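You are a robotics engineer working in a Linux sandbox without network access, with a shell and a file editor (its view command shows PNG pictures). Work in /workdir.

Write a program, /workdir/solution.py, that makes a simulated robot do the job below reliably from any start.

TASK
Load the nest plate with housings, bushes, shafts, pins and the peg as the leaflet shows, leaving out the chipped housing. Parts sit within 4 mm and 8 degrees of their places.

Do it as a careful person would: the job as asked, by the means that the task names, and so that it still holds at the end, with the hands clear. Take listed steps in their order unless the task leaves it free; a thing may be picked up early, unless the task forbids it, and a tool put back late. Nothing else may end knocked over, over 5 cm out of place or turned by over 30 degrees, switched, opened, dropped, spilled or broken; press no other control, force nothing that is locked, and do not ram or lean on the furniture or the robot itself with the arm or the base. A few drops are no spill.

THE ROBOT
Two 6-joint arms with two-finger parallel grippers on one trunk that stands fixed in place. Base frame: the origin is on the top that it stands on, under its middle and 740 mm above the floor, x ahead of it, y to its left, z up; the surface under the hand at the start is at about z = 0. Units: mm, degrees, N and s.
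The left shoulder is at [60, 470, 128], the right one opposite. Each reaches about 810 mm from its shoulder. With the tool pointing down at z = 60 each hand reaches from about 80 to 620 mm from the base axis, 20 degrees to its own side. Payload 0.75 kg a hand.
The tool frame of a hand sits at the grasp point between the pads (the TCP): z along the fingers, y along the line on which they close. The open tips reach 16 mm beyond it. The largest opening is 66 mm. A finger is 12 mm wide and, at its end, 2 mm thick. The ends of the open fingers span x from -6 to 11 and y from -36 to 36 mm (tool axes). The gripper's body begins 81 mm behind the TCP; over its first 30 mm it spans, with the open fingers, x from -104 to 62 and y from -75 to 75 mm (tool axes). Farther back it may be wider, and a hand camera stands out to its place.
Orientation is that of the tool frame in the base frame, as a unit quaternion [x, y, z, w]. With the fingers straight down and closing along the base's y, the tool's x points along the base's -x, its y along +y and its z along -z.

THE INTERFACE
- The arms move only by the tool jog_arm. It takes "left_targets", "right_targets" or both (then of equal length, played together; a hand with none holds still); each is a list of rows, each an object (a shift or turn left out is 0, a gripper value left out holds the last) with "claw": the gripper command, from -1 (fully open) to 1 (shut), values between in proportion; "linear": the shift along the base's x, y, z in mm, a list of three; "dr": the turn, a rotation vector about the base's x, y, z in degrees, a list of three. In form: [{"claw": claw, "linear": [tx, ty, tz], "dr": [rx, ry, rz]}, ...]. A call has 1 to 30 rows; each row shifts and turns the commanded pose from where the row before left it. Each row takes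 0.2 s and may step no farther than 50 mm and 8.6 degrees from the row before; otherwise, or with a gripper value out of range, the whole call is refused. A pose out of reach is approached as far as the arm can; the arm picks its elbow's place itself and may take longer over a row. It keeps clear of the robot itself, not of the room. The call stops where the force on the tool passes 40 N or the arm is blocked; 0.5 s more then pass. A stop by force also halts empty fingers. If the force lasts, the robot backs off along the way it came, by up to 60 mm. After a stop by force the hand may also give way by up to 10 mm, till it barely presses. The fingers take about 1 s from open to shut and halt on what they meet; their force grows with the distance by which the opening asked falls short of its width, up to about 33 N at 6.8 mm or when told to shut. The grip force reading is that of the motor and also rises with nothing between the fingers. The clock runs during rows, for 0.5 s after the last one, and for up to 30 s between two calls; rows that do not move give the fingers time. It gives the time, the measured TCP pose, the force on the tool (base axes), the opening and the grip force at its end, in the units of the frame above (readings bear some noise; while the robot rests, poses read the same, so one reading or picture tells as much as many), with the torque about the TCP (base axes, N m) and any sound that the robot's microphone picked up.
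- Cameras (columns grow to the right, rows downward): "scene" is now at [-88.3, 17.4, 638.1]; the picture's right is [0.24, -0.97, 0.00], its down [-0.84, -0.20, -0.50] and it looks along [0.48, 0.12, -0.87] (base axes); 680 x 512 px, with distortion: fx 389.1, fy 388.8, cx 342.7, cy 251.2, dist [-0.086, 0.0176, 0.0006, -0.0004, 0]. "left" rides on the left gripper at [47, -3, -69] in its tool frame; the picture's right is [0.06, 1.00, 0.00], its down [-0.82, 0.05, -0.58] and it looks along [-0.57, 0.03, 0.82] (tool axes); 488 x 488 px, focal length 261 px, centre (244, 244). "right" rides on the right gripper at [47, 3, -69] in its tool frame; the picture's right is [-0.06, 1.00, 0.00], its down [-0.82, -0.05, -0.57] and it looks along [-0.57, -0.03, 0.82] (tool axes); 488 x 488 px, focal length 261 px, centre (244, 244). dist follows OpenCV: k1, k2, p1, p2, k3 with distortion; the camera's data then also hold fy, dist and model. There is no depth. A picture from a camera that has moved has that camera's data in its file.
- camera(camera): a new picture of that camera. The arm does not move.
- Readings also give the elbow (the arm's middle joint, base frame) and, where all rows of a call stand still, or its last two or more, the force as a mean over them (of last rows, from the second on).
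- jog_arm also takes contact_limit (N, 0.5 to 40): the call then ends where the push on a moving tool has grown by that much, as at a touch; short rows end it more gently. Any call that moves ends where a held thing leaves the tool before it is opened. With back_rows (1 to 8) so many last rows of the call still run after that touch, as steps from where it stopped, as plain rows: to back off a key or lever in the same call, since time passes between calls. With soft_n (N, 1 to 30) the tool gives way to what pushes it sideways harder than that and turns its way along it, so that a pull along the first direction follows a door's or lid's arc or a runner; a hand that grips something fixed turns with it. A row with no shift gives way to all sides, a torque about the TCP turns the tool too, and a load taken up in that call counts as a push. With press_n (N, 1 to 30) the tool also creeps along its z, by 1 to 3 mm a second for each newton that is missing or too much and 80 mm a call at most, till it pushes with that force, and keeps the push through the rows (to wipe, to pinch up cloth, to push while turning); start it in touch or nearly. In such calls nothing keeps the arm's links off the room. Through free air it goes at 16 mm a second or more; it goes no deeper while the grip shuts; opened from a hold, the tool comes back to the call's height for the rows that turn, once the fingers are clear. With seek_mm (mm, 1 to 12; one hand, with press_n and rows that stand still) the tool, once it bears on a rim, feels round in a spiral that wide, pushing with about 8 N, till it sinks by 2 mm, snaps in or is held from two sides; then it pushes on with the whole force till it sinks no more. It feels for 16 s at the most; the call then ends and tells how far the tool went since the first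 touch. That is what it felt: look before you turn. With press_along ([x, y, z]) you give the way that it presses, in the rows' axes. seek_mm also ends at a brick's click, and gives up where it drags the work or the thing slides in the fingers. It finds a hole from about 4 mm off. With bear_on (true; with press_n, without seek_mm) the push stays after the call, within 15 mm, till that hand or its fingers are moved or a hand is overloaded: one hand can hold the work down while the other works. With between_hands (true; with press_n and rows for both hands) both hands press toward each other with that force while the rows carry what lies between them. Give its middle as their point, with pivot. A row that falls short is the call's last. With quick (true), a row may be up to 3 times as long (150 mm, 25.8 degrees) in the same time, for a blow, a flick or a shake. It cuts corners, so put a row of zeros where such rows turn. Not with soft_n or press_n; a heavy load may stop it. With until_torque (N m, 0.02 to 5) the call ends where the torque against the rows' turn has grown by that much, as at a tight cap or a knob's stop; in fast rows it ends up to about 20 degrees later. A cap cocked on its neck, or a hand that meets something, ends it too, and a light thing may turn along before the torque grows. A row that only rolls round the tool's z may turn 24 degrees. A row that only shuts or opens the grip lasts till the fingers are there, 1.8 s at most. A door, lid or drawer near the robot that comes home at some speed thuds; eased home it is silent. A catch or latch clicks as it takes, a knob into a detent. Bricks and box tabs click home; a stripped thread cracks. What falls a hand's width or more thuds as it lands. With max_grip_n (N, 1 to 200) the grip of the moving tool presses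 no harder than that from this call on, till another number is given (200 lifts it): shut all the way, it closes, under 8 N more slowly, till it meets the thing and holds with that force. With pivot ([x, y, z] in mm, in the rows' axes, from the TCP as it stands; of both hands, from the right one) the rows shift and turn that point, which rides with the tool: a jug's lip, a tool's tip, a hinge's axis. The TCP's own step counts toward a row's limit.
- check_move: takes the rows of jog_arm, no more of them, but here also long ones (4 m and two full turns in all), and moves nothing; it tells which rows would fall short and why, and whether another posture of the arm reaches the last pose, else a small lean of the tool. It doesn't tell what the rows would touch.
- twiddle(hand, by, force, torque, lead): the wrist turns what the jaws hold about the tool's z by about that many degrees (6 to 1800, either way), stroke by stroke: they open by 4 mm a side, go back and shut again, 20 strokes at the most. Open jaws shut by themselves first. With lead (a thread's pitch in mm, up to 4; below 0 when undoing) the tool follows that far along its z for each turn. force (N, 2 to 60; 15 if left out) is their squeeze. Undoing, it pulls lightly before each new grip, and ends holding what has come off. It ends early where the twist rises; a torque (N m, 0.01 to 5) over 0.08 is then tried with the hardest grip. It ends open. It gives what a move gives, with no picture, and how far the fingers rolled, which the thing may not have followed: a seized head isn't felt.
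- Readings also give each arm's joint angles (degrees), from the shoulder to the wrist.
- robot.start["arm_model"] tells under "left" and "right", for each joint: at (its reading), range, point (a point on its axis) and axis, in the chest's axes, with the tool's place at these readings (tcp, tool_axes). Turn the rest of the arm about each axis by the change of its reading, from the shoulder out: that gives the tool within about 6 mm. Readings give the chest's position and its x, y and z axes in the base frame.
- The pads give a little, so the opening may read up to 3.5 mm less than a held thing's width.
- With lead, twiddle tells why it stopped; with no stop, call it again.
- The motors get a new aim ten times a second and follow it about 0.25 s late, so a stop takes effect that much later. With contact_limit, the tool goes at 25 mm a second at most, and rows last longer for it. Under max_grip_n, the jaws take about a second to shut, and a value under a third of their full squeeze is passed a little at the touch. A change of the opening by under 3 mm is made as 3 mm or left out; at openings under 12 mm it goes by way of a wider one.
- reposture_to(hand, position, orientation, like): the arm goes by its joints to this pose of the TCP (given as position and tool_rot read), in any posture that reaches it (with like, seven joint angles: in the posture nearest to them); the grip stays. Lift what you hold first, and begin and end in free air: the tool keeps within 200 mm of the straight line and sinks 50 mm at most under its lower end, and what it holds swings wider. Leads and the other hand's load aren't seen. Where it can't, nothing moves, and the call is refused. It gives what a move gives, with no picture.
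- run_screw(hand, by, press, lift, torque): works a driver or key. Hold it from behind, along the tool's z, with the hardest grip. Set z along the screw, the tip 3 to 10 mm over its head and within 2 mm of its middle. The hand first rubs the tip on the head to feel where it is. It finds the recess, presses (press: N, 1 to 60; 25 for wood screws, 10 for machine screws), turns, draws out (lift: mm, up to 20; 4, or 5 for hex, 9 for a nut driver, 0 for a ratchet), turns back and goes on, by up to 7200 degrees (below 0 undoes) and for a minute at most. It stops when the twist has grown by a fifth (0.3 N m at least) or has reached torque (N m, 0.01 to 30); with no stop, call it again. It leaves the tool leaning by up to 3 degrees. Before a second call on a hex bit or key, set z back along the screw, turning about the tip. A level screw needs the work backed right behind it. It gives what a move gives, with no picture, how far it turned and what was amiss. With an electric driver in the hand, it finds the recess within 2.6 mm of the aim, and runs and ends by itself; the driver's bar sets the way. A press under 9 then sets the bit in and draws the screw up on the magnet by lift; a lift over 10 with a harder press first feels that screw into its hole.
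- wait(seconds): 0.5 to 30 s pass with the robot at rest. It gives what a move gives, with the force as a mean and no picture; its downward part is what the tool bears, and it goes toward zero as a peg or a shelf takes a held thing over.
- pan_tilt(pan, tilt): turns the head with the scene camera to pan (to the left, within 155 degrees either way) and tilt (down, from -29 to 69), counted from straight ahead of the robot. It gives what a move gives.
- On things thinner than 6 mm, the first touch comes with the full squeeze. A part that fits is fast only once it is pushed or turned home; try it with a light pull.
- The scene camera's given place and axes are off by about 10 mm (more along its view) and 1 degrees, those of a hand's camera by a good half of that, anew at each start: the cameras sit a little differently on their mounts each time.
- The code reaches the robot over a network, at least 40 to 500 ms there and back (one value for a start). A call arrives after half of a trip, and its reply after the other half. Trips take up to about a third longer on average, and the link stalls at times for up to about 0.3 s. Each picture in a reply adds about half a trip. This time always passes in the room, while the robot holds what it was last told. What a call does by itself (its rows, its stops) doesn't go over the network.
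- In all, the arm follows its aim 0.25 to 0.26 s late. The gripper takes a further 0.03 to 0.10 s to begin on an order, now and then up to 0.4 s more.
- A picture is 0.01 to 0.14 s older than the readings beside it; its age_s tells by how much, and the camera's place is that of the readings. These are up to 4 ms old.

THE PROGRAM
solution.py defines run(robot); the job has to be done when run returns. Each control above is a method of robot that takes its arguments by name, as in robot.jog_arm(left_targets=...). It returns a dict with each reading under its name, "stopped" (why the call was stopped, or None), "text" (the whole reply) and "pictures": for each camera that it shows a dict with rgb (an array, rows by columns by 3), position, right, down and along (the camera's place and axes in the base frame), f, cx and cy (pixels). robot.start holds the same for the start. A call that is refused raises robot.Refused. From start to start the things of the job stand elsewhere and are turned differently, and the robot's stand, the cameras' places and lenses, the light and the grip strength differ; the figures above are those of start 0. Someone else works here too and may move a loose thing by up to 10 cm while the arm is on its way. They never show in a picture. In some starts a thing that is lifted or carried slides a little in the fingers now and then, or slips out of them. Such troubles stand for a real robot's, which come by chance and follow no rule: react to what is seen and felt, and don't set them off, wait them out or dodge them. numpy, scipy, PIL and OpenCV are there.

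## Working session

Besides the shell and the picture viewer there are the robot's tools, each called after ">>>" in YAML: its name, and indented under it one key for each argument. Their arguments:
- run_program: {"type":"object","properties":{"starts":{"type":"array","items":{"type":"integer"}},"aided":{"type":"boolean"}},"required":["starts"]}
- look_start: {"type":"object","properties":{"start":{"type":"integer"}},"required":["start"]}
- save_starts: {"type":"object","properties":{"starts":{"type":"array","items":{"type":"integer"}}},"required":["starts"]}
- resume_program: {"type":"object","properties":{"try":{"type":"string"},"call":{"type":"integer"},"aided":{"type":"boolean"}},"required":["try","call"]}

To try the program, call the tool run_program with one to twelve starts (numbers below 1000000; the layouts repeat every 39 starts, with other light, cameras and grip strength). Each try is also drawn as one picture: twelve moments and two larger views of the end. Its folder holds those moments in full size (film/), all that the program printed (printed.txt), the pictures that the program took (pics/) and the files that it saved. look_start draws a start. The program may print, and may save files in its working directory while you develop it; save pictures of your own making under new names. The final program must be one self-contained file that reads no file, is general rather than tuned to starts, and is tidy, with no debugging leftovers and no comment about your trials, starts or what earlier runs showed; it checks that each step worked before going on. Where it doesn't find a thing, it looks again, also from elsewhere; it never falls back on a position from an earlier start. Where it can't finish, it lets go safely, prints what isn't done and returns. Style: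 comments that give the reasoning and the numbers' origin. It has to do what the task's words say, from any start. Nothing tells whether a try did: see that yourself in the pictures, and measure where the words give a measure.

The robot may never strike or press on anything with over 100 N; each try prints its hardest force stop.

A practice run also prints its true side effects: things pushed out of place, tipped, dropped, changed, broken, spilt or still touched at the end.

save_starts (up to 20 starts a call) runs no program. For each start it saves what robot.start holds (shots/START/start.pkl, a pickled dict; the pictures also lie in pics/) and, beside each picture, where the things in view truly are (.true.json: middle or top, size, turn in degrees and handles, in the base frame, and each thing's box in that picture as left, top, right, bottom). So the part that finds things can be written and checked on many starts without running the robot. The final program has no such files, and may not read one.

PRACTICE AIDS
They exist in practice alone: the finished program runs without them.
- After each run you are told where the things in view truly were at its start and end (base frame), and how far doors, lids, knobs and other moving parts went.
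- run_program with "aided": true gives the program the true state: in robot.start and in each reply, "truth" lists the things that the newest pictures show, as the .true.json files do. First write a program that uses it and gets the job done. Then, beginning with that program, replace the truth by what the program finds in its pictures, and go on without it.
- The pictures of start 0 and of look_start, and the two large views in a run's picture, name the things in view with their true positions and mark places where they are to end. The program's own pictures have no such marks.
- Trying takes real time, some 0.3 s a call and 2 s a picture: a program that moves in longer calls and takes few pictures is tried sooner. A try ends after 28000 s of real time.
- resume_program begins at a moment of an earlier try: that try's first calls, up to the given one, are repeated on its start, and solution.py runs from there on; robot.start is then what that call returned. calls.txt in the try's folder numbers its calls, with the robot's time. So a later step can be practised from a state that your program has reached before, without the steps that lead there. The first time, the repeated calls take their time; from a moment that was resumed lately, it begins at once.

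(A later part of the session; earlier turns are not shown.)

```bash
cd /workdir && cat src/65_find* src/70_plan*
```

```text
# ---------------------------------------------------------------- finding parts

SURE = 0.52  # real parts rate above this, stains and shadows below


def share_of(view, tint, pixels):
    seen = view.shows(pixels)
    return (sample(view.tint(tint), pixels) * seen).sum() / max(seen.sum(), 1)


def visible(view, bodies):
    """The share of the bodies' corners that the picture shows."""
    return view.shows(view.project(np.vstack(bodies))).mean()


def alignment(view, slopes, points, normals):
    """How much more the picture changes across an outline than along it: 0 for grain, up to 1."""
    pixels = view.project(points)
    seen = view.shows(pixels)
    columns, rows = np.moveaxis((pixels * seen[..., None]).round().astype(int), -1, 0)
    slope = slopes[rows, columns]
    lead = abs((slope * normals).sum(-1)) - abs((slope * normals[:, ::-1] * [1, -1]).sum(-1))
    return (np.clip(lead / 2, -1, 1) * seen).sum(-1) / np.maximum(seen.sum(-1), 0.8 * len(normals))


def slopes_of(view, blur):
    brightness = view.rgb.mean(2)
    return blur * np.stack([gaussian_filter(brightness, blur, order) for order in ((0, 1), (1, 0))], -1)


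def seeds(view, kind, rest, xs, ys):
    """Poses on a grid where the picture looks like a part in that rest pose, the likeliest first."""
    spots = grid(xs, ys, [0]).reshape(len(xs), len(ys), 3)
    if kind.tint:
        pixels = view.project(spots + placed(rest, kind.height / 2 * UP))
        # A bore shows the bench, and would push the peak off the middle.
        patches = binary_fill_holes((sample(view.tint(kind.tint), pixels) > 0.5) & view.shows(pixels))
        score, least = gaussian_filter(1.0 * patches, max(kind.width, kind.height / 2) / 3 / (xs[1] - xs[0])), 0.2
    else:
        # Bare steel is as grey as the bench; only its outline tells. That changes little within a tile.
        distance = np.linalg.norm(spots.mean((0, 1)) - view.eye)
        slopes = slopes_of(view, np.clip(1.5 * view.focal[0] / distance, 1, 2.5))
        score, least = np.zeros(spots.shape[:2]), 0.28
        for i, j in itertools.product(range(0, len(xs), 16), range(0, len(ys), 16)):
            tile = spots[i:i + 16, j:j + 16]
            if view.shows(view.project(tile)).any():
                points, normals, _ = kind.shape.edges(view, shifted(rest, tile.mean((0, 1))))
                thin = slice(None, None, 1 + len(points) // 60)
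                score[i:i + 16, j:j + 16] = alignment(
                    view, slopes, tile[:, :, None] + placed(rest, points[thin]), normals[thin])
    peaks = (score == maximum_filter(score, 9)) & (score > least)
    return [shifted(rest, spot) for spot in spots[peaks][np.argsort(-score[peaks])]]


def rating(view, kind, shape, found):
    """How surely a fit shows that kind of part, from 0 to 1."""
    if found.count < 12:
        return 0.0
    points, normals, _ = shape.edges(view, found.frame)
    outline = view.project(placed(found.frame, points))
    inner = np.vstack([(body - body.mean(0)) * 0.75 + body.mean(0) for body in shape.bodies_at(found.frame)])
    if kind.tint:
        coloured = share_of(view, kind.tint, view.project(inner)) - share_of(view, kind.tint, outline + 3 * normals) / 2
        return found.support * ramp(coloured, 0.15, 0.45) * ramp(visible(view, [inner]), 0.25, 0.6)
    # Steel is grey all over, and stands on the bench, not in front of the lighter floor.
    _, saturation, value = sample(view.hsv, view.project(inner)).T
    steel = np.mean((saturation < 0.3) & (value > 0.17))
    around = np.percentile(sample(view.hsv, outline + 4 * normals)[:, 2], 40)
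    return (alignment(view, slopes_of(view, 1.0), placed(found.frame, points), normals)
            * ramp(steel, 0.6, 0.9) * ramp(around, 0.7, 0.6))


def measure(view, kind, shape, guess, yaws=(0,)):
    """Fit a part that rests near a guess, turned by one of the yaws; returns its pose and rating."""
    scale = view.focal[0] / np.linalg.norm(guess[:3, 3] - view.eye)
    reaches = np.maximum(np.array([7, 4, 2.5, 1.5, 1]) * scale, [4, 3, 2.5, 2, 2])
    spread = [8, 8, 0.3, 0.05, 0.05, 15 if kind.period else 0.01]
    found = max((fit(view, shape, guess @ standing(0, 0, 0, yaw), spread, reaches) for yaw in yaws),
                key=lambda candidate: candidate.support)
    return found.frame, rating(view, kind, shape, found)


def flange_corners(view, frame):
    """For each corner of a green housing: is it there? None where the boss or something else hides it.

    The chip takes all beyond 25 mm from the middle, so the points lie 30 to 32 mm out, round the screw hole.
    """
    view = view.without([placed(frame, GREEN.shape.bodies[1])])
    patch = np.array([[26.5, 16.5, 4.7], [25.8, 18.5, 4.7], [24.5, 20.2, 4.7], [22.5, 21.3, 4.7], [24, 19, 4.7]])
    corners = []
    for signs in ([1, 1, 1], [1, -1, 1], [-1, -1, 1], [-1, 1, 1]):
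        pixels = view.project(placed(frame, patch * signs))
        share = share_of(view, "green", pixels)
        corners.append(None if view.shows(pixels).sum() < 3 or 0.3 < share < 0.55 else share > 0.5)
    return corners


class Thing:
    """A part with its pose, how sure and from how far it was seen, and the seat that it fills, if any."""

    def __init__(self, kind, frame, rating, distance):
        self.kind, self.frame, self.rating, self.distance = kind, frame, rating, distance
        self.seat, self.setbacks = None, 0
        self.whole = None if kind is GREEN else True  # None: not yet inspected

    @property
    def bodies(self):
        return self.kind.shape.bodies_at(self.frame)

    @property
    def obstacles(self):
        if self.kind in (RACK, STAND):
            return [Obstacle(self.frame, self.kind.shape.bodies[0][:, :2].max(0), 0, self.kind.height)]
        return [Obstacle(standing(*body.mean(0)[:2]), (0, 0),
                         np.linalg.norm((body - body.mean(0))[:, :2], axis=1).max(), body[:, 2].max())
                for body in self.bodies]


class Bench:
    """What is known of the bench: plate, leaflet, pegboard and loose things."""

    def __init__(self, plate, leaflet, wall):
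        self.plate, self.leaflet, self.wall, self.things = plate, leaflet, wall, []

    @property
    def plate_obstacle(self):
        return Obstacle(self.plate @ pose(Plate.CORNERS.mean(0)), np.ptp(Plate.CORNERS[:, :2], axis=0) / 2, 0, 0)

    @property
    def fixtures(self):
        sheet = Obstacle(self.leaflet @ LEAFLET_LEAN @ standing(LEAFLET[0] / 2, 0), LEAFLET / 2, 10, 10)
        return ROBOT + [self.wall, sheet, self.plate_obstacle]

    def obstacles(self, *excepted):
        return self.fixtures + [obstacle for thing in self.things if thing not in excepted
                                for obstacle in thing.obstacles]

    def loose(self, kind):
        return [thing for thing in self.things if thing.kind is kind and not thing.seat]

    def in_nest(self, nest):
        return [thing for thing in self.things if nest and thing.seat == nest]

    def resting(self, kind, frame):
        """A part's pose lowered or raised onto what lies under it, and the shape that shows of it there."""
        spot = frame[None, :3, 3] * [1, 1, 0]
        if kind is SHAFT and any(clearance(spot, rack.obstacles) == 0 for rack in self.loose(RACK)):
            # The rack's holes are 15 mm deep.
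            return shifted(frame, (5 - frame[2, 3]) * UP), kind.shape.above(15)
        return shifted(frame, -frame[2, 3] * UP), kind.shape

    def masked(self, view, kind):
        """The view without what could be mistaken for that kind of part."""
        bodies = [placed(self.leaflet @ LEAFLET_LEAN, grid([-6, 303], [-216, 216], [0]))]
        if kind.tint in ("dark", None):
            bodies += [placed(o.frame, barrel(o.radius, 0, min(o.top, 500))) for o in ROBOT]
        if kind.tint == "dark":
            bodies.append(placed(self.plate, np.vstack([Plate.CORNERS, Plate.CORNERS - Plate.TOP * UP])))
        for thing in self.things:
            alike = thing.kind.tint == kind.tint or (kind.tint in ("dark", None) and thing.kind.tint)
            if thing.seat or (thing.kind is not kind and alike and (thing.kind is not RACK or kind is BUSH)):
                bodies += [] if (kind, thing.kind) == (RACK, BUSH) else thing.bodies
        return view.without(bodies, 1)

    def scan(self, view, middle, reach):
        """Bring the loose things within reach of a spot up to date with a picture."""
        xs, ys = (np.arange(-half, half, 3.0) + centre for centre, half in zip(middle, np.broadcast_to(reach, 2)))
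        for kind in (RACK, GREEN, BLUE, BUSH, PEG, SHAFT, STAND, PIN):
            clean, confirmed = self.masked(view, kind), []
            for thing in self.loose(kind):
                if (abs(thing.frame[:2, 3] - middle[:2]) < reach).all():
                    start, shape = self.resting(kind, thing.frame)
                    frame, sureness = measure(clean, kind, shape, start)
                    self.enter(clean, kind, frame, sureness, confirmed)
                    close = np.linalg.norm(frame[:3, 3] - view.eye) < max(thing.distance - 100, 300)
                    thing.rating *= not (sureness < 0.35 and close and visible(clean, thing.bodies) > 0.9)
            holes = [pose(hole) for rack in self.loose(RACK) for hole in placed(rack.frame, RACK_HOLES)
                     if kind is SHAFT and (abs(hole[:2] - middle[:2]) < reach).all()]
            for seed in holes + seeds(clean, kind, pose(), xs, ys)[:30]:
                start, shape = self.resting(kind, seed)
                fresh = all(apart(start, thing.frame) > kind.width / 2 + 8 for thing in confirmed)
                in_reach = min(apart(start, pose(shoulder)) for shoulder in SHOULDERS.values()) < 760
                if fresh and in_reach and clearance(start[None, :3, 3] + UP, self.fixtures) > 8:
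                    yaws = range(0, 180, 30) if kind.period else (0,)
                    self.enter(clean, kind, *measure(clean, kind, shape, start, yaws), confirmed)
            # Where more turn up than there are, those seen worst and from afar are the false ones.
            ranked = sorted((thing for thing in self.things if thing.kind is kind),
                            key=lambda thing: (thing.seat is None, thing.distance / 2500 - thing.rating))
            self.things = [thing for thing in self.things if thing.rating > 0 and thing not in ranked[kind.count:]]

    def enter(self, view, kind, frame, rating, confirmed):
        """Add a measured part, or update the known one at that place unless that was seen much better."""
        if rating < SURE:
            return
        distance = np.linalg.norm(frame[:3, 3] - view.eye)
        same = [thing for thing in self.loose(kind) if apart(thing.frame, frame) < max(25, 0.8 * kind.width)]
        if not same:
            same = [Thing(kind, frame, rating, distance)]
            self.things += same
        thing = min(same, key=lambda other: apart(other.frame, frame))
        if distance < thing.distance + 80 and rating > thing.rating - 0.3 * (thing not in confirmed):
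            thing.frame, thing.rating, thing.distance = frame, rating, distance
        confirmed.append(thing)


# ---------------------------------------------------------------- planning

# The leaflet's steps in their order: which kind of part, into what, and in which nests.
GREEN_NESTS, BLUE_NESTS = ("A1", "A3", "B2"), ("A2", "B1", "B3")
STEPS = [(GREEN, None, GREEN_NESTS), (BLUE, None, BLUE_NESTS), (BUSH, GREEN, GREEN_NESTS),
         (SHAFT, BUSH, GREEN_NESTS), (PIN, BLUE, BLUE_NESTS), (PEG, None, ("READY",))]
# Above the plate's top: where a seated part's foot is, and the mouth of the hole that it stands in.
# Housings, shafts and pins stand on the pockets' floor; bushes and peg hang by flange and head.
LEVELS = {GREEN: (-1.8, 0.0), BLUE: (-1.8, 0.0), BUSH: (3.8, 18.2), SHAFT: (-1.8, 25.8), PIN: (-1.8, 21.2),
          PEG: (2.0, 16.0)}

PAD = np.array([4.3, 0.0, 8.0])  # the middle of the pads' ends, in the tool frame
SPINS = np.arange(0, 360, 15)
TILTS = (0, 15, 30)  # tilting the fingers outward adds up to 100 mm of reach
GAP = 14.0  # how much wider than a part the fingers come down

# Where a part is to go: a nest (None for a spot on the bench), its pose there, the height of the
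# hole's mouth, and the part that has the hole.
Seat = collections.namedtuple("Seat", "nest frame mouth host")
Plan = collections.namedtuple("Plan", "cost arm pick place")


def seat_on(plate, kind, nest, host):
    spot = placed(plate, Plate.NESTS.get(nest, Plate.SOCKET)) if host is None else host.frame[:3, 3]
    top = plate[2, 3] if host is None else host.frame[2, 3] - LEVELS[host.kind][0]
    foot, mouth = LEVELS[kind]
    return Seat(nest, standing(*spot[:2], top + foot, yaw_of(plate) + 90), top + mouth, host)


def seated_shape(kind):
    foot, mouth = LEVELS[kind]
    return BUSH_TOP if kind is BUSH else kind.shape.above(mouth - foot)


def grasp(kind, spin, tilt):
    """The tool's pose in a part's frame. Tilted tips reach a little lower, so they take hold higher."""
    return hand_pose((kind.grip + abs(tilt) / 20) * UP, spin, tilt) @ pose(-PAD)


def above(tool, lowest):
    """The pose raised until a point now at the height lowest clears everything."""
    return shifted(tool, max(0.0, OVER_ALL - lowest) * UP)


def stances(arm, kind, frame, obstacles):
    """For each tilt and spin, the cost of holding a part that is at this pose."""
    costs, points = np.full((len(TILTS), len(SPINS)), np.inf), gripper_points(kind.width + GAP)
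    if apart(frame, pose(arm.shoulder)) > 760:
        return costs
    for (i, tilt), (j, spin) in itertools.product(enumerate(TILTS), enumerate(SPINS)):
        tool = frame @ grasp(kind, spin, tilt)
        cost = max(strain(arm, tool), strain(arm, above(tool, frame[2, 3]))) + (tilt / 18) ** 2
        room = clearance(placed(tool, points), obstacles) if cost < np.inf else 0
        if room > 3:
            costs[i, j] = cost + (max(0, 18 - room) / 5) ** 2
    return costs


def best_pair(arm, kind, start, picks, goal, places, period):
    """The cheapest grasp that suits both ends. A round part may be set down with any spin."""
    matching = (SPINS[:, None] - SPINS) % (period or 1) == 0
    costs = np.where(matching, picks[:, :, None] + places[:, None, :], np.inf)
    i, j, k = np.unravel_index(costs.argmin(), costs.shape)
    return Plan(costs[i, j, k], arm, start @ grasp(kind, SPINS[j], TILTS[i]), goal @ grasp(kind, SPINS[k], TILTS[i]))


def plan_move(bench, arm, thing, seat):
    picks = stances(arm, thing.kind, thing.frame, bench.obstacles(thing))
    places = stances(arm, thing.kind, seat.frame, bench.obstacles(thing, *bench.in_nest(seat.nest)))
    return best_pair(arm, thing.kind, thing.frame, picks, seat.frame, places, seat.nest and thing.kind.period)


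def free_spots(bench, thing, middle):
    """Seats on the bare bench round a spot, the nearest and roomiest first."""
    obstacles = bench.obstacles(thing)
    spots = grid(np.arange(-200, 201, 20), np.arange(-200, 201, 20), [0]) + np.r_[middle[:2], 0]
    spots = spots[(abs(spots[:, :2] - [330, 0]) < [270, 480]).all(1)]
    rooms = np.array([clearance(spot[None], obstacles) for spot in spots])
    order = np.argsort(np.linalg.norm(spots[:, :2] - middle[:2], axis=1) - 4 * np.minimum(rooms, 70))
    return [Seat(None, pose(spots[i]), 0.0, None) for i in order if rooms[i] > thing.kind.width / 2 + 25][:10]


def next_move(bench, arms, things, seats):
    """Share the parts out among the seats; returns the easiest move of that as (arm, part, seat), or None.

    Where no arm reaches both ends, the first puts the part on the bench between the shoulders for the second.
    """
    kind, costs, ways = things[0].kind, np.full((len(things), len(seats)), 1e6), {}
    picks = {(arm, i): stances(arm, kind, thing.frame, bench.obstacles(thing))
             for arm in arms for i, thing in enumerate(things)}
    places = {(arm, j): stances(arm, kind, seat.frame, bench.obstacles(*things, *bench.in_nest(seat.nest)))
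              for arm in arms for j, seat in enumerate(seats)}
    for (giver, i), (taker, j) in itertools.product(picks, places):
        if giver is taker:
            cost = best_pair(giver, kind, pose(), picks[giver, i], pose(), places[taker, j], kind.period).cost
        else:
            cost = picks[giver, i].min() + places[taker, j].min() + 12
        if cost + 2 * things[i].setbacks < costs[i, j]:
            costs[i, j], ways[i, j] = cost + 2 * things[i].setbacks, (giver, taker)
    for i, j in sorted(zip(*linear_sum_assignment(costs)), key=costs.__getitem__):
        if (i, j) not in ways:
            break
        giver, taker = ways[i, j]
        if giver is taker:
            return giver, things[i], seats[j]
        options = []
        for spot in free_spots(bench, things[i], (190, 0)):
            stand_in = Thing(kind, spot.frame, 1.0, 0.0)
            cost = plan_move(bench, giver, things[i], spot).cost + plan_move(bench, taker, stand_in, seats[j]).cost
            options.append((cost, spot))
        cost, spot = min(options, key=lambda option: option[0], default=(np.inf, None))
        if cost < np.inf:
            return giver, things[i], spot
    return None
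```

```bash
cd /workdir && cat src/80_job*
```

```text
# ---------------------------------------------------------------- the job


class Setback(Exception):
    """Something went otherwise than planned; the job looks again and plans anew."""


def aligned(tool, held, frame, period):
    """The tool pose, with the least turn from this one, that brings the held part upright to that pose."""
    part = tool @ held
    righting = Rotation.align_vectors([UP], [part[:3, 2]])[0].as_matrix()
    rotation = about_z(wrapped(yaw_of(frame) - bearing(righting @ part[:3, 0]), period) if period else 0) @ righting
    return pose(frame[:3, 3] - rotation @ part[:3, 3], rotation) @ tool


class Job:
    def __init__(self, robot):
        self.robot, self.arms = robot, [Arm(robot, side) for side in SHOULDERS]
        self.bench, self.working, self.head_error = None, None, pose()

    # ---- getting about

    @staticmethod
    def parking(arm):
        """Beside the shoulder and so high that the arm hides nothing of the bench from the head."""
        side = np.sign(arm.shoulder[1])
        return hand_pose([270, 520 * side, 320], 15 * side)

    def travel(self, arm, goal, load=np.empty((0, 3))):
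        """Go high over the bench, with the points of a load in the tool frame. One arm works at a time."""
        if self.working is not arm:
            self.park()
            self.working = arm
        points = np.vstack([gripper_points(max(arm.opening, arm.width)), load])
        lowest = placed(arm.tool, points)[:, 2].min()
        if lowest < OVER_ALL - 8:
            arm.move(above(arm.tool, lowest))
        if not arm.command_known:
            arm.reset_to(arm.command)
        if not arm.follow(paced(route(arm, goal, points, self.bench.obstacles()), 35)) and arm.stopped:
            raise Setback(f"the {arm.side} arm was stopped on its way: {arm.stopped}")

    def park(self):
        if self.working:
            self.travel(self.working, self.parking(self.working))
            self.working = None

    # ---- looking

    def head_view(self, pan):
        self.robot.pan_tilt(pan=pan, tilt=58)
        picture = self.robot.camera(camera="scene")["pictures"]["scene"]
        return View(picture, camera_pose(picture) @ self.head_error)

    def correct_head(self, view, plate):
        """The plate's known pose corrects that of the head camera, which is some 10 mm and a degree off."""
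        seen = fit(view, Plate(), shifted(best_match(view, Plate.pattern(), plate, (32, 32, 0))[0], Plate.TOP * UP),
                   [10, 10, 10, 0.5, 0.5, 2], (4, 2.5, 2, 2)).frame
        change = inverse(view.frame) @ plate @ inverse(seen) @ view.frame
        view.frame, self.head_error = view.frame @ change, self.head_error @ change

    def find_fixtures(self, view, plate):
        leaflet, score = best_match(view, leaflet_pattern(), plate @ standing(220, 0), (144, 304, 24))
        trace("leaflet", leaflet[:2, 3], yaw_of(leaflet), score)  #D
        return Bench(plate, leaflet, wall_behind(view, leaflet)) if score > 0.5 else None

    def set_up(self):
        """Find plate and leaflet, calibrate both arms on the plate, and survey the bench."""
        for arm in self.arms:
            arm.reset_to(arm.joints_for(self.parking(arm)))
        for pan in (0, 25, -25):
            overview = self.head_view(pan)
            plate, score = best_match(overview, Plate.pattern(), standing(320, 0), (176, 448, 32))
            if score > 0.7:
                plate = shifted(plate, Plate.TOP * UP)
                self.correct_head(overview, plate)
                self.bench = self.find_fixtures(overview, plate)
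            if self.bench:
                break
        else:
            raise Setback("the plate or the leaflet is not in sight")
        sightings, views = [], []
        unknown_parts = [Obstacle(pose(), (2000, 2000), 0, SHAFT.height + 5)]
        for arm in self.arms:
            for viewpoint in VIEWPOINTS:
                tool = facing(arm, plate[:3, 3], *viewpoint, self.bench.obstacles() + unknown_parts)
                if tool is not None and sum(s.arm is arm for s in sightings) < 5:
                    self.travel(arm, tool)
                    views.append((arm, arm.joints, arm.look()))
                    sightings += sight_plate(arm, views[-1][2], plate)
                    plate = calibrate(self.arms, sightings, plate)
            if sum(s.arm is arm for s in sightings) < 3:
                raise Setback(f"the {arm.side} hand's camera does not make out the plate")
            self.park()
            sightings += sight_fingertips(arm, arm.look())
        plate = calibrate(self.arms, sightings, plate)
        trace("calibrated", plate[:2, 3], yaw_of(plate), [(s.arm.side[0], int(s.of_plate)) for s in sightings])  #D
        self.correct_head(overview, plate)
        self.bench = self.find_fixtures(overview, plate) or self.bench
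        self.bench.plate = plate
        self.survey_from_head()
        for arm, joints, view in views:
            view.frame = arm.camera_at(joints, arm.errors)
            self.bench.scan(view, plate[:2, 3], 300)

    def survey_from_head(self):
        self.park()
        for pan, y, reach in ((0, 0, 480), (40, 400, 380), (-40, -400, 380)):
            self.bench.scan(self.head_view(pan), np.array([360, y]), np.array([420, reach]))

    def look_at(self, arm, spot, swing=0, distance=60, height=190, reach=200):
        """Look at a spot with a hand camera and take in what is there; None if that is out of reach."""
        tool = facing(arm, np.r_[spot[:2], 0], swing, distance, height, self.bench.obstacles())
        if tool is None:
            return None
        arm.opening = OPEN
        self.travel(arm, tool)
        view = arm.look()
        self.bench.scan(view, spot[:2], reach)
        return view

    def candidates(self, kind):
        return [thing for thing in self.bench.loose(kind) if thing.whole is not False]

    def search(self, kind, count):
        """Look again until that many parts of the kind are known: from the head, then all over with the hands."""
        self.survey_from_head()
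        # Housings tend to lie on the left and the other parts on the right; each hand searches its own side.
        for swing, arm in itertools.product((0, 60), self.arms[::1 if kind.period else -1]):
            for x, y in ((330, 250), (520, 130), (560, 400), (400, 600), (150, 640), (130, 230), (200, 20)):
                if len(self.candidates(kind)) >= count:
                    return
                self.look_at(arm, np.array([x, y * np.sign(arm.shoulder[1])]), swing)

    def inspect(self, arm, thing, view):
        """Tell whether a green housing is whole, from more sides if its boss hides a corner."""
        seen = set()
        for swing in (70, -70, 0, None):
            if view is not None and thing in self.bench.things:
                corners = flange_corners(view, thing.frame)
                trace("corners", corners)  #D
                places = placed(thing.frame, [[24, 19, 0], [24, -19, 0], [-24, -19, 0], [-24, 19, 0]])
                # Corners are told apart by where they point, as the fit may turn the housing half round.
                if not seen:
                    first = thing.frame
                seen |= {tuple(placed(inverse(first), place)[:2] > 0) for place, there in zip(places, corners) if there}
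                if False in corners or len(seen) == 4:
                    thing.whole = False not in corners
                    return
            if swing is not None:
                view = self.look_at(arm, thing.frame[:3, 3], swing, 30, 120, 100)
        others = [other.whole for other in self.bench.things if other.kind is GREEN]
        if False not in others:
            raise Setback("a green housing could not be seen all round")
        thing.whole = True  # only one is chipped

    # ---- picking

    def descend(self, arm, point, spot, tolerance):
        """Lower a point of the tool to a spot, then trim with the wrist until it is within tolerance sideways."""
        for trim in range(4):
            miss = spot - placed(arm.tool, point)
            if trim and np.hypot(*miss[:2]) < tolerance:
                break
            arm.move(shifted(arm.swung(point, spot), min(miss[2], 0) * UP), 10)
        trace("  descend", trim, spot - placed(arm.tool, point))  #D

    def approach(self, arm, thing, seat):
        """Hover over a part, make sure of it and of its neighbours, and return the plan for it."""
        plan = plan_move(self.bench, arm, thing, seat)
        arm.opening = OPEN
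        self.travel(arm, above(plan.pick, plan.pick[2, 3] - 18))
        view, expected = arm.look(), thing.frame
        self.bench.scan(view, expected[:2, 3], 130)
        if thing in self.bench.things and thing.whole is None:
            self.inspect(arm, thing, view)
        if thing not in self.bench.things:
            raise Setback(f"a {thing.kind.name} is not where it was")
        plan = plan_move(self.bench, arm, thing, seat)
        if not thing.whole or plan.cost == np.inf:
            raise Setback("a chipped housing stays where it is" if not thing.whole else "no room for the fingers")
        hover = above(plan.pick, plan.pick[2, 3] - 18)
        change = step_between(arm.tool, hover)
        if np.linalg.norm(change[:3]) > 15 or np.linalg.norm(change[3:]) > 8:
            self.travel(arm, hover)
        return plan

    def pick(self, arm, thing, plan):
        """Take the part and lift it; returns its pose in the tool frame."""
        kind = thing.kind
        rise = kind.height - kind.grip + 16  # puts the tips 8 mm over the part
        arm.opening = kind.width + GAP
        arm.move(shifted(plan.pick, rise * UP))
        start, shape = self.bench.resting(kind, thing.frame)
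        frame, sureness = measure(self.bench.masked(arm.look(), kind), kind, shape, thing.frame)
        trace("  close look", frame[:3, 3] - thing.frame[:3, 3], sureness)  #D
        if sureness < 0.35 or apart(frame, thing.frame) > 8:
            self.bench.things.remove(thing)
            self.look_at(arm, thing.frame[:3, 3], distance=20, reach=150)
            raise Setback(f"a {kind.name} has gone from under the hand")
        thing.frame = frame
        pad = placed(frame, placed(inverse(start) @ plan.pick, PAD) * UP)
        self.descend(arm, PAD, pad + 6 * UP, 1.5)
        arm.move(shifted(arm.swung(PAD, pad), (pad - placed(arm.tool, PAD)) * UP), 6)
        # The fingers centre the part between them; along the other two axes it stays as it was.
        trace("  grasp miss", placed(inverse(arm.tool), pad) - PAD)  #D
        before = arm.tool
        arm.set_fingers(0)
        self.taken = held = inverse(nudged(before, 0.7 * step_between(before, arm.tool))) @ frame
        held[1, 3] -= placed(held, kind.grip * UP)[1]
        trace("  width", arm.width)  #D
        if abs(arm.width + 1.5 - kind.width) > 4:
            arm.set_fingers(kind.width + GAP)
            raise Setback(f"the fingers missed a {kind.name}")
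        self.bench.things.remove(thing)
        # Straight up and slowly at first, as a shaft stands 15 mm deep in its rack.
        arm.move(shifted(arm.tool, 22 * UP), 8, free=False)
        return held

    # ---- placing

    def check_hold(self, arm, kind):
        if arm.width < kind.width - 6:
            raise Setback(f"a {kind.name} slipped out of the fingers")

    def sight_both(self, arm, kind, held, seat):
        """Measure the held part and its seat in one picture, so that the arm's errors cancel."""
        view, guess = arm.look(), arm.tool @ self.taken
        # In the fingers a part can slide down and swing about the closing line, but hardly move otherwise.
        pivot = inverse(guess) @ standing(*placed(arm.tool, PAD), heading_of(arm.tool))
        found = max((fit(view, BUSH_TOP if kind is BUSH else kind.shape, shifted(guess, -slide * UP),
                         [0.5, 0.5, 4, 0.4, 3, 1.5], (6, 3, 2, 2), pivot) for slide in (0, 3, 6, 9)),
                    key=lambda one: one.support)
        trace("  held", step_between(guess @ pivot, found.frame @ pivot), found.support, found.count)  #D
        if found.support > 0.5:
            held = inverse(arm.tool) @ found.frame
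        if seat.nest is None:
            return held, seat
        view = view.without(kind.shape.bodies_at(arm.tool @ held), 3)
        if seat.host:
            host = seat.host.kind
            seat.host.frame[2, 3] = Plate.TOP + LEVELS[host][0]
            found = fit(view, seated_shape(host), seat.host.frame,
                        [2, 2, 0.3, 0.05, 0.05, 2 if host.period else 0.01])
            trace("  host", found.frame[:3, 3] - seat.host.frame[:3, 3], found.support, found.count)  #D
            if found.support > 0.5:
                seat.host.frame = found.frame
            return held, seat_on(self.bench.plate, kind, seat.nest, seat.host)
        plate = self.bench.plate
        view = view.without([body for thing in self.bench.things for body in thing.bodies])
        if kind is PEG:
            shape, centre = Socket(), pose(Plate.SOCKET)
        else:
            shape, centre = Plate([nest for nest in Plate.NESTS if not self.bench.in_nest(nest)]), pose()
        found = fit(view, shape, plate @ centre, [2, 2, 0.3, 0.1, 0.1, 0.3], (5, 3, 2, 2))
        if found.support > 0.6:
            plate = found.frame @ inverse(centre)
        trace("  seat", seat_on(plate, kind, seat.nest, None).frame[:3, 3] - seat.frame[:3, 3], found.support, found.count)  #D
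        return held, seat_on(plate, kind, seat.nest, None)

    def lower_into(self, arm, kind, held, seat):
        """Line the part up over the mouth and lower it; returns its pose in the tool frame and whether it went in."""
        for height in (30, 10):
            tool = aligned(arm.tool, held, seat.frame, seat.nest and kind.period)
            arm.move(shifted(tool, (seat.mouth + height - seat.frame[2, 3]) * UP))
            self.check_hold(arm, kind)
            if height == 30 or seat.nest:
                held, seat = self.sight_both(arm, kind, held, seat)
        foot, goal = held[:3, 3], seat.frame[:3, 3]
        self.descend(arm, foot, np.r_[goal[:2], seat.mouth + 3.5], 0.6 if seat.nest else 3)
        self.check_hold(arm, kind)
        # The fingertips reach 3 mm below a bush's flange, so a bush drops the last of the way.
        depth = goal[2] + (4 if kind is BUSH and seat.nest else -1)
        for level in sorted({max(depth, seat.mouth - 8), depth}, reverse=True):
            arm.move(shifted(arm.swung(foot, goal), (level - placed(arm.tool, foot)[2]) * UP), 5, free=False)
            short = placed(arm.tool, foot)[2] - level
            trace("  inserted", placed(arm.tool, foot) - goal, "short", short)  #D
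            if short > 5:
                return held, seat, False
        return held, seat, True

    def place(self, arm, thing, held, seat, plan):
        kind = thing.kind
        load = np.vstack(kind.shape.bodies_at(held))
        tool = aligned(plan.place, held, seat.frame, seat.nest and kind.period)
        self.travel(arm, above(tool, seat.frame[2, 3]), load)
        self.check_hold(arm, kind)
        held, seat = self.sight_both(arm, kind, held, seat)
        for _ in range(4):
            held, seat, inside = self.lower_into(arm, kind, held, seat)
            if inside:
                break
        thing.frame = arm.tool @ held
        arm.set_fingers(kind.width + GAP)
        arm.move(shifted(arm.tool, 25 * UP), 10)
        arm.opening = OPEN
        arm.move(above(arm.tool, arm.tool[2, 3] - 18))
        self.confirm(arm.look(), thing, seat)

    def confirm(self, view, thing, seat):
        """See where a part has ended up, and note it as seated if it is."""
        kind = thing.kind
        guess = standing(*seat.frame[:3, 3], yaw_of(seat.frame if seat.nest else thing.frame))
        shape = seated_shape(kind) if seat.nest else kind.shape
        found = fit(view, shape, guess, [2, 2, 3, 1, 1, 3 if kind.period else 0.01], (8, 5, 3, 2, 2))
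        miss = step_between(guess, found.frame)
        trace("  confirm", miss, found.support, found.count)  #D
        if found.support < 0.5:
            raise Setback(f"a {kind.name} is not where it was set down")
        thing.frame, thing.rating = standing(*found.frame[:2, 3], guess[2, 3], yaw_of(found.frame)), found.support
        thing.distance = np.linalg.norm(found.frame[:3, 3] - view.eye)
        self.bench.things.append(thing)
        if seat.nest:
            thing.seat = seat.nest

    # ---- the steps

    def open_seats(self, kind, host_kind, nests):
        seats = []
        for nest in nests:
            inside = {thing.kind: thing for thing in self.bench.in_nest(nest)}
            if kind not in inside and (host_kind is None or host_kind in inside):
                seats.append(seat_on(self.bench.plate, kind, nest, inside.get(host_kind)))
        return seats

    def do_step(self, kind, host_kind, nests):
        for _ in range(6 + 4 * len(nests)):
            seats = self.open_seats(kind, host_kind, nests)
            if not seats:
                return
            try:
                if len(self.candidates(kind)) < len(seats):
                    self.search(kind, len(seats))
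                things = self.candidates(kind)
                move = things and next_move(self.bench, self.arms, things, seats)
                if not move:
                    return
                arm, thing, seat = move
                trace(kind.name, arm.side, thing.frame[:2, 3], "->", seat.nest or seat.frame[:2, 3])  #D
                thing.setbacks += 1
                plan = self.approach(arm, thing, seat)
                trace("  plan", plan.cost, polar(arm, plan.pick), polar(arm, plan.place))  #D
                self.place(arm, thing, self.pick(arm, thing, plan), seat, plan)
                thing.setbacks = 0
            except Setback as setback:
                print(f"Looking again: {setback}.")
                if "left the tool" in str(setback) or "slipped" in str(setback):  #D
                    self.look_at(arm, arm.tool[:3, 3])  #D
                    self.park()  #D
                    self.head_view(0)  #D
                    if len(nests) == 1:  #D
                        return  #D
                    nests = nests[:-1]  #D


def run(robot):
    job = Job(robot)
    job.set_up()
    for step in STEPS:
        job.do_step(*step)
    job.park()
```

```bash
cd /workdir && for f in w/rec.py w/state.py w/replay.py w/recs.py w/dev.py w/ex4.py w/picks.py w/t6.py w/c6.py; do echo "#### $f"; cat $f; done; nproc; free -g
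```

```text
#### w/rec.py
import pickle, time, traceback
_N=[0];_LOG=[];_OUT=[]
_print=print
def trace(*a):
    _OUT.append(' '.join([f'[{_N[0]}]']+[np.array2string(np.asarray(x),precision=1,suppress_small=True) if isinstance(x,np.ndarray) else (f'{x:.2f}' if isinstance(x,float) else str(x)) for x in a]))
def print(*a):
    trace('PRINT',*a)
    if 'chipped' not in str(a): _print(f'[{_N[0]}]',*[str(x)[:110] for x in a])
class _Rec:
    def __init__(s,r): s.r=r;s.start=r.start;s.Refused=r.Refused
    def __getattr__(s,n):
        def call(**k):
            _N[0]+=1;r=getattr(s.r,n)(**k);d=dict(r)
            if d.get('pictures'): d['pictures']={c:dict(p,rgb=cv2.imencode('.png',p['rgb'])[1]) for c,p in d['pictures'].items()}
            _LOG.append((n,k,d))
            if r.get('stopped') or 'out of reach' in r['text'] or 'sound' in r['text']: trace('!!',n,r.get('stopped'),[l[:150] for l in r['text'].split('\n') if 'reach' in l or 'sound' in l])
            return r
        return call
_run=run
_look=Arm.look;_VIEWS=[]
def _l(self):
    v=_look(self);_VIEWS.append((_N[0],self.side,v.frame,self.tool,self.width,self.errors));return v
Arm.look=_l
_STATES={};_JOB=[]
_KINDS={k.name:k for k in (GREEN,BLUE,BUSH,SHAFT,PIN,PEG,RACK,STAND)}
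def _snap(job):
    b=job.bench
    return copy.deepcopy(dict(arms=[{k:v for k,v in vars(a).items() if k!='robot'} for a in job.arms],working=job.working and job.working.side,head_error=job.head_error,
        plate=b.plate,leaflet=b.leaflet,wall=tuple(b.wall),things=[dict(vars(t),kind=t.kind.name) for t in b.things]))
def _restore(job,s):
    for a,d in zip(job.arms,s['arms']): vars(a).update(d)
    job.working={a.side:a for a in job.arms}.get(s['working']);job.head_error=s['head_error']
    job.bench=Bench(s['plate'],s['leaflet'],Obstacle(*s['wall']))
    for d in s['things']:
        t=Thing(_KINDS[d['kind']],d['frame'],1,1);vars(t).update(d,kind=t.kind);job.bench.things.append(t)
_open=Job.open_seats
def _o(self,*a):
    _STATES[_N[0]]=_snap(self);return _open(self,*a)
Job.open_seats=_o
def run(robot):
    t0=time.time()
    try: _run(_Rec(robot))
    except Exception: _print(traceback.format_exc()[-700:]);trace(traceback.format_exc())
    trace('real',time.time()-t0,'cpu',time.process_time())
    open('trace.txt','w').write('\n'.join(_OUT)+'\n')
    pickle.dump(_STATES,open('states.pkl','wb'))
    pickle.dump((dict(robot.start),_LOG,_VIEWS),open('rec.pkl','wb'))
#### w/state.py
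# python3 w/state.py extra.py|- RUN:CALL ...: solution.py that goes on from those states (for resume_program)
import sys,pickle,glob,os,base64
out={}
for a in sys.argv[2:]:
    r,n=a.split(':');n=int(n)
    d=glob.glob(f'/workdir/runs/{r}*')[0]
    S=pickle.load(open(d+'/states.pkl','rb'));assert n in S,sorted(S)
    calls=[l.split() for l in open(d+'/calls.txt') if l.split() and l.split()[0].isdigit()]
    out[float([c for c in calls if int(c[0])==n][0][1])]=(n,S[n])
os.system('cd /workdir && python3 build.py w/rec.py')
extra=open(sys.argv[1]).read() if sys.argv[1]!='-' else ''
open('/workdir/solution.py','a').write(f'''
import base64
_S=pickle.loads(base64.b64decode({base64.b64encode(pickle.dumps(out))!r}))
def _su(job):
    t=job.robot.start.get("t");n,s=_S[min(_S,key=lambda k:abs(k-t)) if t else list(_S)[0]]
    _N[0]=n;_restore(job,s)
Job.set_up=_su
_note=Arm.note
def _n(self,r):
    if self.side+"_width" in r: _note(self,r)
    else: self.joints=np.zeros(6)
Arm.note=_n
'''+extra)
print(list(out))
#### w/replay.py
# offline replay of an old run with its own code, to get states.pkl
import sys,pickle,os,glob,cv2
d=glob.glob(f'/workdir/runs/{sys.argv[1]}*')[0]
src=open(d+'/solution.py').read();src=src[:src.index('import pickle, time, traceback')]+open('/workdir/w/rec.py').read()
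start,log,_=pickle.load(open(d+'/rec.pkl','rb'))
class Fake:
    Refused=ValueError
    def __init__(s): s.start=start;s.i=0
    def __getattr__(s,n):
        def call(**k):
            name,kk,r=log[s.i];s.i+=1;assert name==n
            if r.get('pictures'): r=dict(r,pictures={c:dict(p,rgb=cv2.imdecode(p['rgb'],1)) for c,p in r['pictures'].items()})
            return r
        return call
os.makedirs('/tmp/rp'+sys.argv[1],exist_ok=True);os.chdir('/tmp/rp'+sys.argv[1])
g={};exec(src,g);g['run'](Fake())
os.system(f'cp states.pkl {d}/');print(sorted(pickle.load(open('states.pkl','rb'))))
#### w/recs.py
exec(open('/workdir/w/dev.py').read())
class Rec:
    def __init__(s,name):
        s.dir=glob.glob(f'/workdir/runs/{name}*')[0]
        s.start,s.log,views=pickle.load(open(s.dir+'/rec.pkl','rb'))[:3]
        s.views={v[0]:v for v in views}
    def pic(s,n):
        p=list(s.log[n-1][2]['pictures'].values())[0]
        return dict(p,rgb=cv2.imdecode(p['rgb'],1))
    def view(s,n):
        _,side,frame,tool,w=s.views[n][:5]
        v=View(s.pic(n),frame);v.hide([placed(tool,b) for b in finger_bodies(w)]);v.tool=tool;v.side=side;v.width=w
        return v
def crop(v,centre,half=60,size=400,raw=False):
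    u=v.project(np.array(centre,float)); 
    M=np.array([[size/2/half,0,size/2-u[0]*size/2/half],[0,size/2/half,size/2-u[1]*size/2/half]])
    if v.rgb.shape[0]==v.rgb.shape[1]: M=np.array([[-1,0,size],[0,-1,size]])@np.vstack([M,[0,0,1]])
    im=cv2.warpAffine(np.clip(v.rgb[...,::-1]*1.2,0,255).astype(np.uint8),M,(size,size),flags=cv2.INTER_CUBIC)
    return im,M
def overlay(im,M,v,shape,frame,col=(0,0,255)):
    P,N,K=shape.edges(v,frame); uv=v.project(placed(frame,P)); ok=v.shows(uv)
    for u,o in zip(uv@M[:,:2].T+M[:,2],ok): cv2.circle(im,tuple(u.round().astype(int).tolist()),1,col if o else (255,255,0),-1)
    return im
#### w/dev.py
import sys,pickle,glob
src=''.join(open(p).read() for p in sorted(glob.glob('/workdir/src/*.py')))
exec(compile(src,'src','exec'))
np.set_printoptions(precision=2,suppress=True,linewidth=200)
def draw(view,shape,frame,sc=3,pad=25,im=None):
    P,N,K=shape.edges(view,frame); uv=view.project(placed(frame,P)); ok=view.shows(uv)
    lo=np.clip(uv.min(0)-pad,0,None).astype(int); hi=np.minimum(uv.max(0)+pad,view.rgb.shape[1::-1]).astype(int)
    im=np.clip(view.rgb[lo[1]:hi[1],lo[0]:hi[0],::-1],0,255).astype(np.uint8)
    if im.size==0: return np.zeros((10,10,3),np.uint8)
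    if sc>20: sc=sc/max(im.shape[:2])
    im=cv2.resize(im,None,fx=sc,fy=sc,interpolation=cv2.INTER_CUBIC)
    for u,o in zip((uv-lo+.5)*sc-.5,ok): cv2.circle(im,tuple(u.round().astype(int).tolist()),1,(0,0,255) if o else (255,255,0),-1)
    return im[::-1,::-1].copy() if view.rgb.shape[0]==view.rgb.shape[1] else im
def tile(ims,cols,out='/workdir/w/a.jpg',labels=None):
    H=max(i.shape[0] for i in ims);W=max(i.shape[1] for i in ims)
    ims=[cv2.copyMakeBorder(i,0,H-i.shape[0],0,W-i.shape[1],0) for i in ims]
    if labels:
        for i,l in zip(ims,labels): cv2.putText(i,str(l),(3,14),0,.45,(0,255,255),1)
    while len(ims)%cols: ims.append(ims[0]*0)
    cv2.imwrite(out,np.vstack([np.hstack(ims[i:i+cols]) for i in range(0,len(ims),cols)]),[1,92])
class FakeRobot:
    start=pickle.load(open('/workdir/shots/0/start.pkl','rb'))
def hand_view(D,h):
    side,tag,q,w,p,truth=h;a=Arm(FakeRobot,side);a.errors=D['errors'][side];a.joints=q
    v=View(p,a.camera_at(q,a.errors));v.hide([placed(a.tool,b) for b in finger_bodies(w)]);v.tool=a.tool;return v
def truth_kind(t):
    n=t['name']
    if 'housing' in n: return GREEN if t['size'][2]<21.5 else BLUE
    return {'flanged bush':BUSH,'steel shaft':SHAFT,'thick pin':PIN,'ready peg':PEG,'pin stand':RACK,'peg stand':STAND}.get(n)
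def truth_frame(t): return standing(*t['centre'][:2],t['foot_top_z'][0],t['yaw'])
def datasets(pat='00[89]'): 
    for f in sorted(glob.glob(f'/workdir/runs/{pat}*/data.pkl')): yield f.split('/')[3],pickle.load(open(f,'rb'))
def trace(*a): pass
#### w/ex4.py
class _Done(Exception): pass
def _place(self,arm,thing,held,seat,plan):
    kind=thing.kind
    load=np.vstack(kind.shape.bodies_at(held))
    tool=aligned(plan.place,held,seat.frame,seat.nest and kind.period)
    self.travel(arm,above(tool,seat.frame[2,3]),load)
    held,seat=self.sight_both(arm,kind,held,seat)
    H=about_z(heading_of(arm.tool))
    def hover(off):
        nonlocal held,seat
        arm.move(shifted(aligned(arm.tool,held,seat.frame,0),(seat.mouth+16-seat.frame[2,3])*UP))
        if not arm.command_known: arm.reset_to(arm.command)
        held,seat=self.sight_both(arm,kind,held,seat)
        goal=seat.frame[:3,3]+H@[*off,0]
        self.descend(arm,held[:3,3],np.r_[goal[:2],seat.mouth+5],.5)
        return goal
    def rel(): return H.T@(placed(arm.tool,held[:3,3])-np.r_[seat.frame[:2,3],seat.mouth])
    for off in ((0,0),(0,0),(0,.8),(.8,0),(-.8,0),(0,1.6),(0,-1.6),(1.6,0),(-1.6,0),(2.4,0),(-2.4,0)):
        goal=hover(off);a=rel()
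        arm.move(shifted(arm.swung(held[:3,3],goal),(seat.mouth-7-placed(arm.tool,held[:3,3])[2])*UP),4,free=False)
        b=rel();F=np.round(_LOG[-1][2][arm.side+'_wrist_force']);c=''
        for radius in (2.,3.5):
            if rel()[2]>-3.5:
                th=np.radians(np.arange(0,721,45)+heading_of(arm.tool)+180)
                spots=list(goal+radius*np.c_[np.cos(th),np.sin(th),0*th])+[goal]
                arm.follow([arm.swung(held[:3,3],p) for p in spots],free=False)
                F=f'{F} W{radius}{rel().round(1)}{np.round(_LOG[-1][2][arm.side+"_wrist_force"])}'
        if rel()[2]<-3.5:
            arm.move(shifted(arm.swung(held[:3,3],goal),(goal[2]-1-placed(arm.tool,held[:3,3])[2])*UP),4,free=False);c=rel().round(1),np.round(_LOG[-1][2][arm.side+'_wrist_force'])
        _print(off,a.round(1),b.round(1),F,*c,round(lean_of(arm.tool@held),1))
        arm.move(shifted(arm.tool,(8-rel()[2])*UP),8,free=False)
    Job.do_step=lambda *a:None;Job.park=lambda *a:None;raise _Done
Job.place=_place

_r2=_run
def _run(robot):
    try: _r2(robot)
    except _Done: pass
_ds=Job.do_step
def _d(self,kind,*a):
    if kind is {330:SHAFT,473:PEG}[min((330,473),key=lambda n:abs(n-_N[0]))]: _ds(self,kind,*a)
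Job.do_step=_d
#### w/picks.py
# cache of picks: kind, close view, thing guess, tools at grasp, held views
exec(open('/workdir/w/recs.py').read())
import re
KINDS={k.name:k for k in (GREEN,BLUE,BUSH,SHAFT,PIN,PEG)}
def picks(run):
    R=Rec(run);out=[];errs={v[1]:v[5] for v in R.views.values()}
    def tool(n,side):
        a=Arm(FakeRobot,side);a.errors=errs[side];a.note(R.log[n-1][2]);return a.tool
    for l in open(R.dir+'/trace.txt'):
        m=re.match(r'\[(\d+)\] +(.*)',l)
        if not m: continue
        n,t=int(m.group(1)),m.group(2)
        m=re.match(r'(green housing|blue housing|bush|shaft|pin|peg) (left|right).*-> (.*)',t)
        if m: P=dict(run=run,kind=m.group(1),side=m.group(2),nest=m.group(3),held=[],ins=[],n=n)
        elif t.startswith('close look'): P['close']=(n,R.pic(n),R.views[n])
        elif t.startswith('grasp miss'): P['before']=tool(n,P['side'])
        elif t.startswith('width'): P['after']=tool(n,P['side']);P['width']=float(t.split()[1]);out.append(P)
        elif t.startswith('held'): P['held'].append((n,R.pic(n),R.views[n]))
        elif t.startswith('inserted'): P['ins'].append((n,tool(n-1,P['side']),tool(n,P['side']),float(t.split()[-1])))
        elif t.startswith('confirm'): P['confirm']=(n,R.pic(n),R.views[n])
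    return out
def mkview(e):
    n,p,(_,side,frame,tool,w,*_2)=e
    v=View(p,frame);v.hide([placed(tool,b) for b in finger_bodies(w)]);v.tool=tool;v.n=n;return v
if __name__=='__main__':
    pickle.dump([p for s in (5,6,7,8,9,10) for p in picks(f'010_start{s}')],open('/workdir/w/picks.pkl','wb'))
#### w/t6.py
__name__='x';exec(open('/workdir/w/picks.py').read())
PK=pickle.load(open('/workdir/w/picks.pkl','rb'))
TOPF=Shape(None,[barrel(17,21.4,22,0,.55)],[])
def pickpose(P,k,shape=None):
    v=mkview(P['close']);c=placed(P['before'],PAD);z=5 if c[2]-k.grip>3.3 and k is SHAFT else 0
    sh=shape or (k.shape.above(15) if z else k.shape)
    f,r=measure(v,k,sh,standing(*c[:2],z,heading_of(P['before'])),range(0,180,15) if k.period else (0,))
    return f,r,v
def heldfit(v,k,held,shape,sp=(.5,.5,4,.4,3,1.5)):
    g=v.tool@held
    piv=inverse(g)@pose(placed(v.tool,PAD),about_z(heading_of(v.tool)))
    f=max((fit(v,shape,shifted(g,-s*UP),sp,(6,3,2,2),piv) for s in (0,3,6,9)),key=lambda o:o.support)
    return f,step_between(g@piv,f.frame@piv),placed(inverse(piv),f.frame[:3,3]@np.eye(3)*0)[0]
if len(sys.argv)>1:
  for P in PK:
    k=KINDS[P['kind']]
    if k.name.split()[0] not in sys.argv[1:]: continue
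    f,r,v=pickpose(P,k)
    held=inverse(P['after'])@f;held[1,3]-=placed(held,k.grip*UP)[1]
    s=f"{P['run'][9:]:>2} {P['n']:3} {P['side'][0]} t{polar(Arm(FakeRobot,P['side']),P['after'])[4]:3.0f} r{r:.2f} w{P['width']} cr{step_between(P['before'],P['after'])[[0,2]].round(1)}"
    for e in P['held'][:3]:
        v=mkview(e);h,st,_=heldfit(v,k,held,TOPF if k is BUSH else k.shape)
        s+=f" |{st[0]:5.1f}{st[1]:5.1f}{st[2]:5.1f}{st[4]:5.1f} s{h.support:.2f}"
    print(s)
#### w/c6.py
exec(open('/workdir/w/c4.py').read().split("if __name__")[0])
ims=[];labs=[];ST=collections.defaultdict(list)
def report(tag,B,T,V):
    hit=set();out=[]
    for th in B.things:
        d=[apart(F,th.frame) if k is th.kind else 1e9 for k,F in T];j=np.argmin(d)
        if d[j]<22 and j not in hit: hit.add(j);ST[tag,th.kind.name].append((th.rating,d[j]))
        else:
            out.append(f'+{th.kind.name[:5]}{th.frame[:2,3].round()}{th.rating:.2f}')
            v=min(V,key=lambda v:abs(np.linalg.norm(v.eye-th.frame[:3,3])-th.distance)+1e3*(visible(v,th.bodies)<.5));ims.append(draw(v,th.kind.shape,th.frame,120,14));labs.append(f'{th.kind.name[:5]} {th.rating:.2f}')
    out+=[f'-{k.name[:5]}{F[:2,3].round()}' for j,(k,F) in enumerate(T) if j not in hit]
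    print(name,tag,*out)
for name,D in datasets(sys.argv[1] if sys.argv[1:] else '00[89]'):
    T=all_truth(name,D);V=scene_views(D);B=Bench(D['plate'],D['leaf'],Obstacle(*D['wall']));t=time.time()
    for v,y in zip(V,(0,400,-400)): B.scan(v,np.array([360,y]),np.array([420,480 if y==0 else 380]))
    report('scene',B,T,V);H=[hand_view(D,h) for h in D['hand'] if h[1]=='sweep']
    for v in H: B.scan(v,v.on_level([244,200],0)[0],200)
    report('hand',B,T,V+H)
for k,v in ST.items(): v=np.array(v);print(k,len(v),np.sort(v[:,0])[:6],np.median(v[:,0]).round(2),v[:,1].mean().round(1))
tile(ims[:50],10,labels=labs)
2
               total        used        free      shared  buff/cache   available
Mem:               3           0           3           0           0           3
Swap:              0           0           0
```

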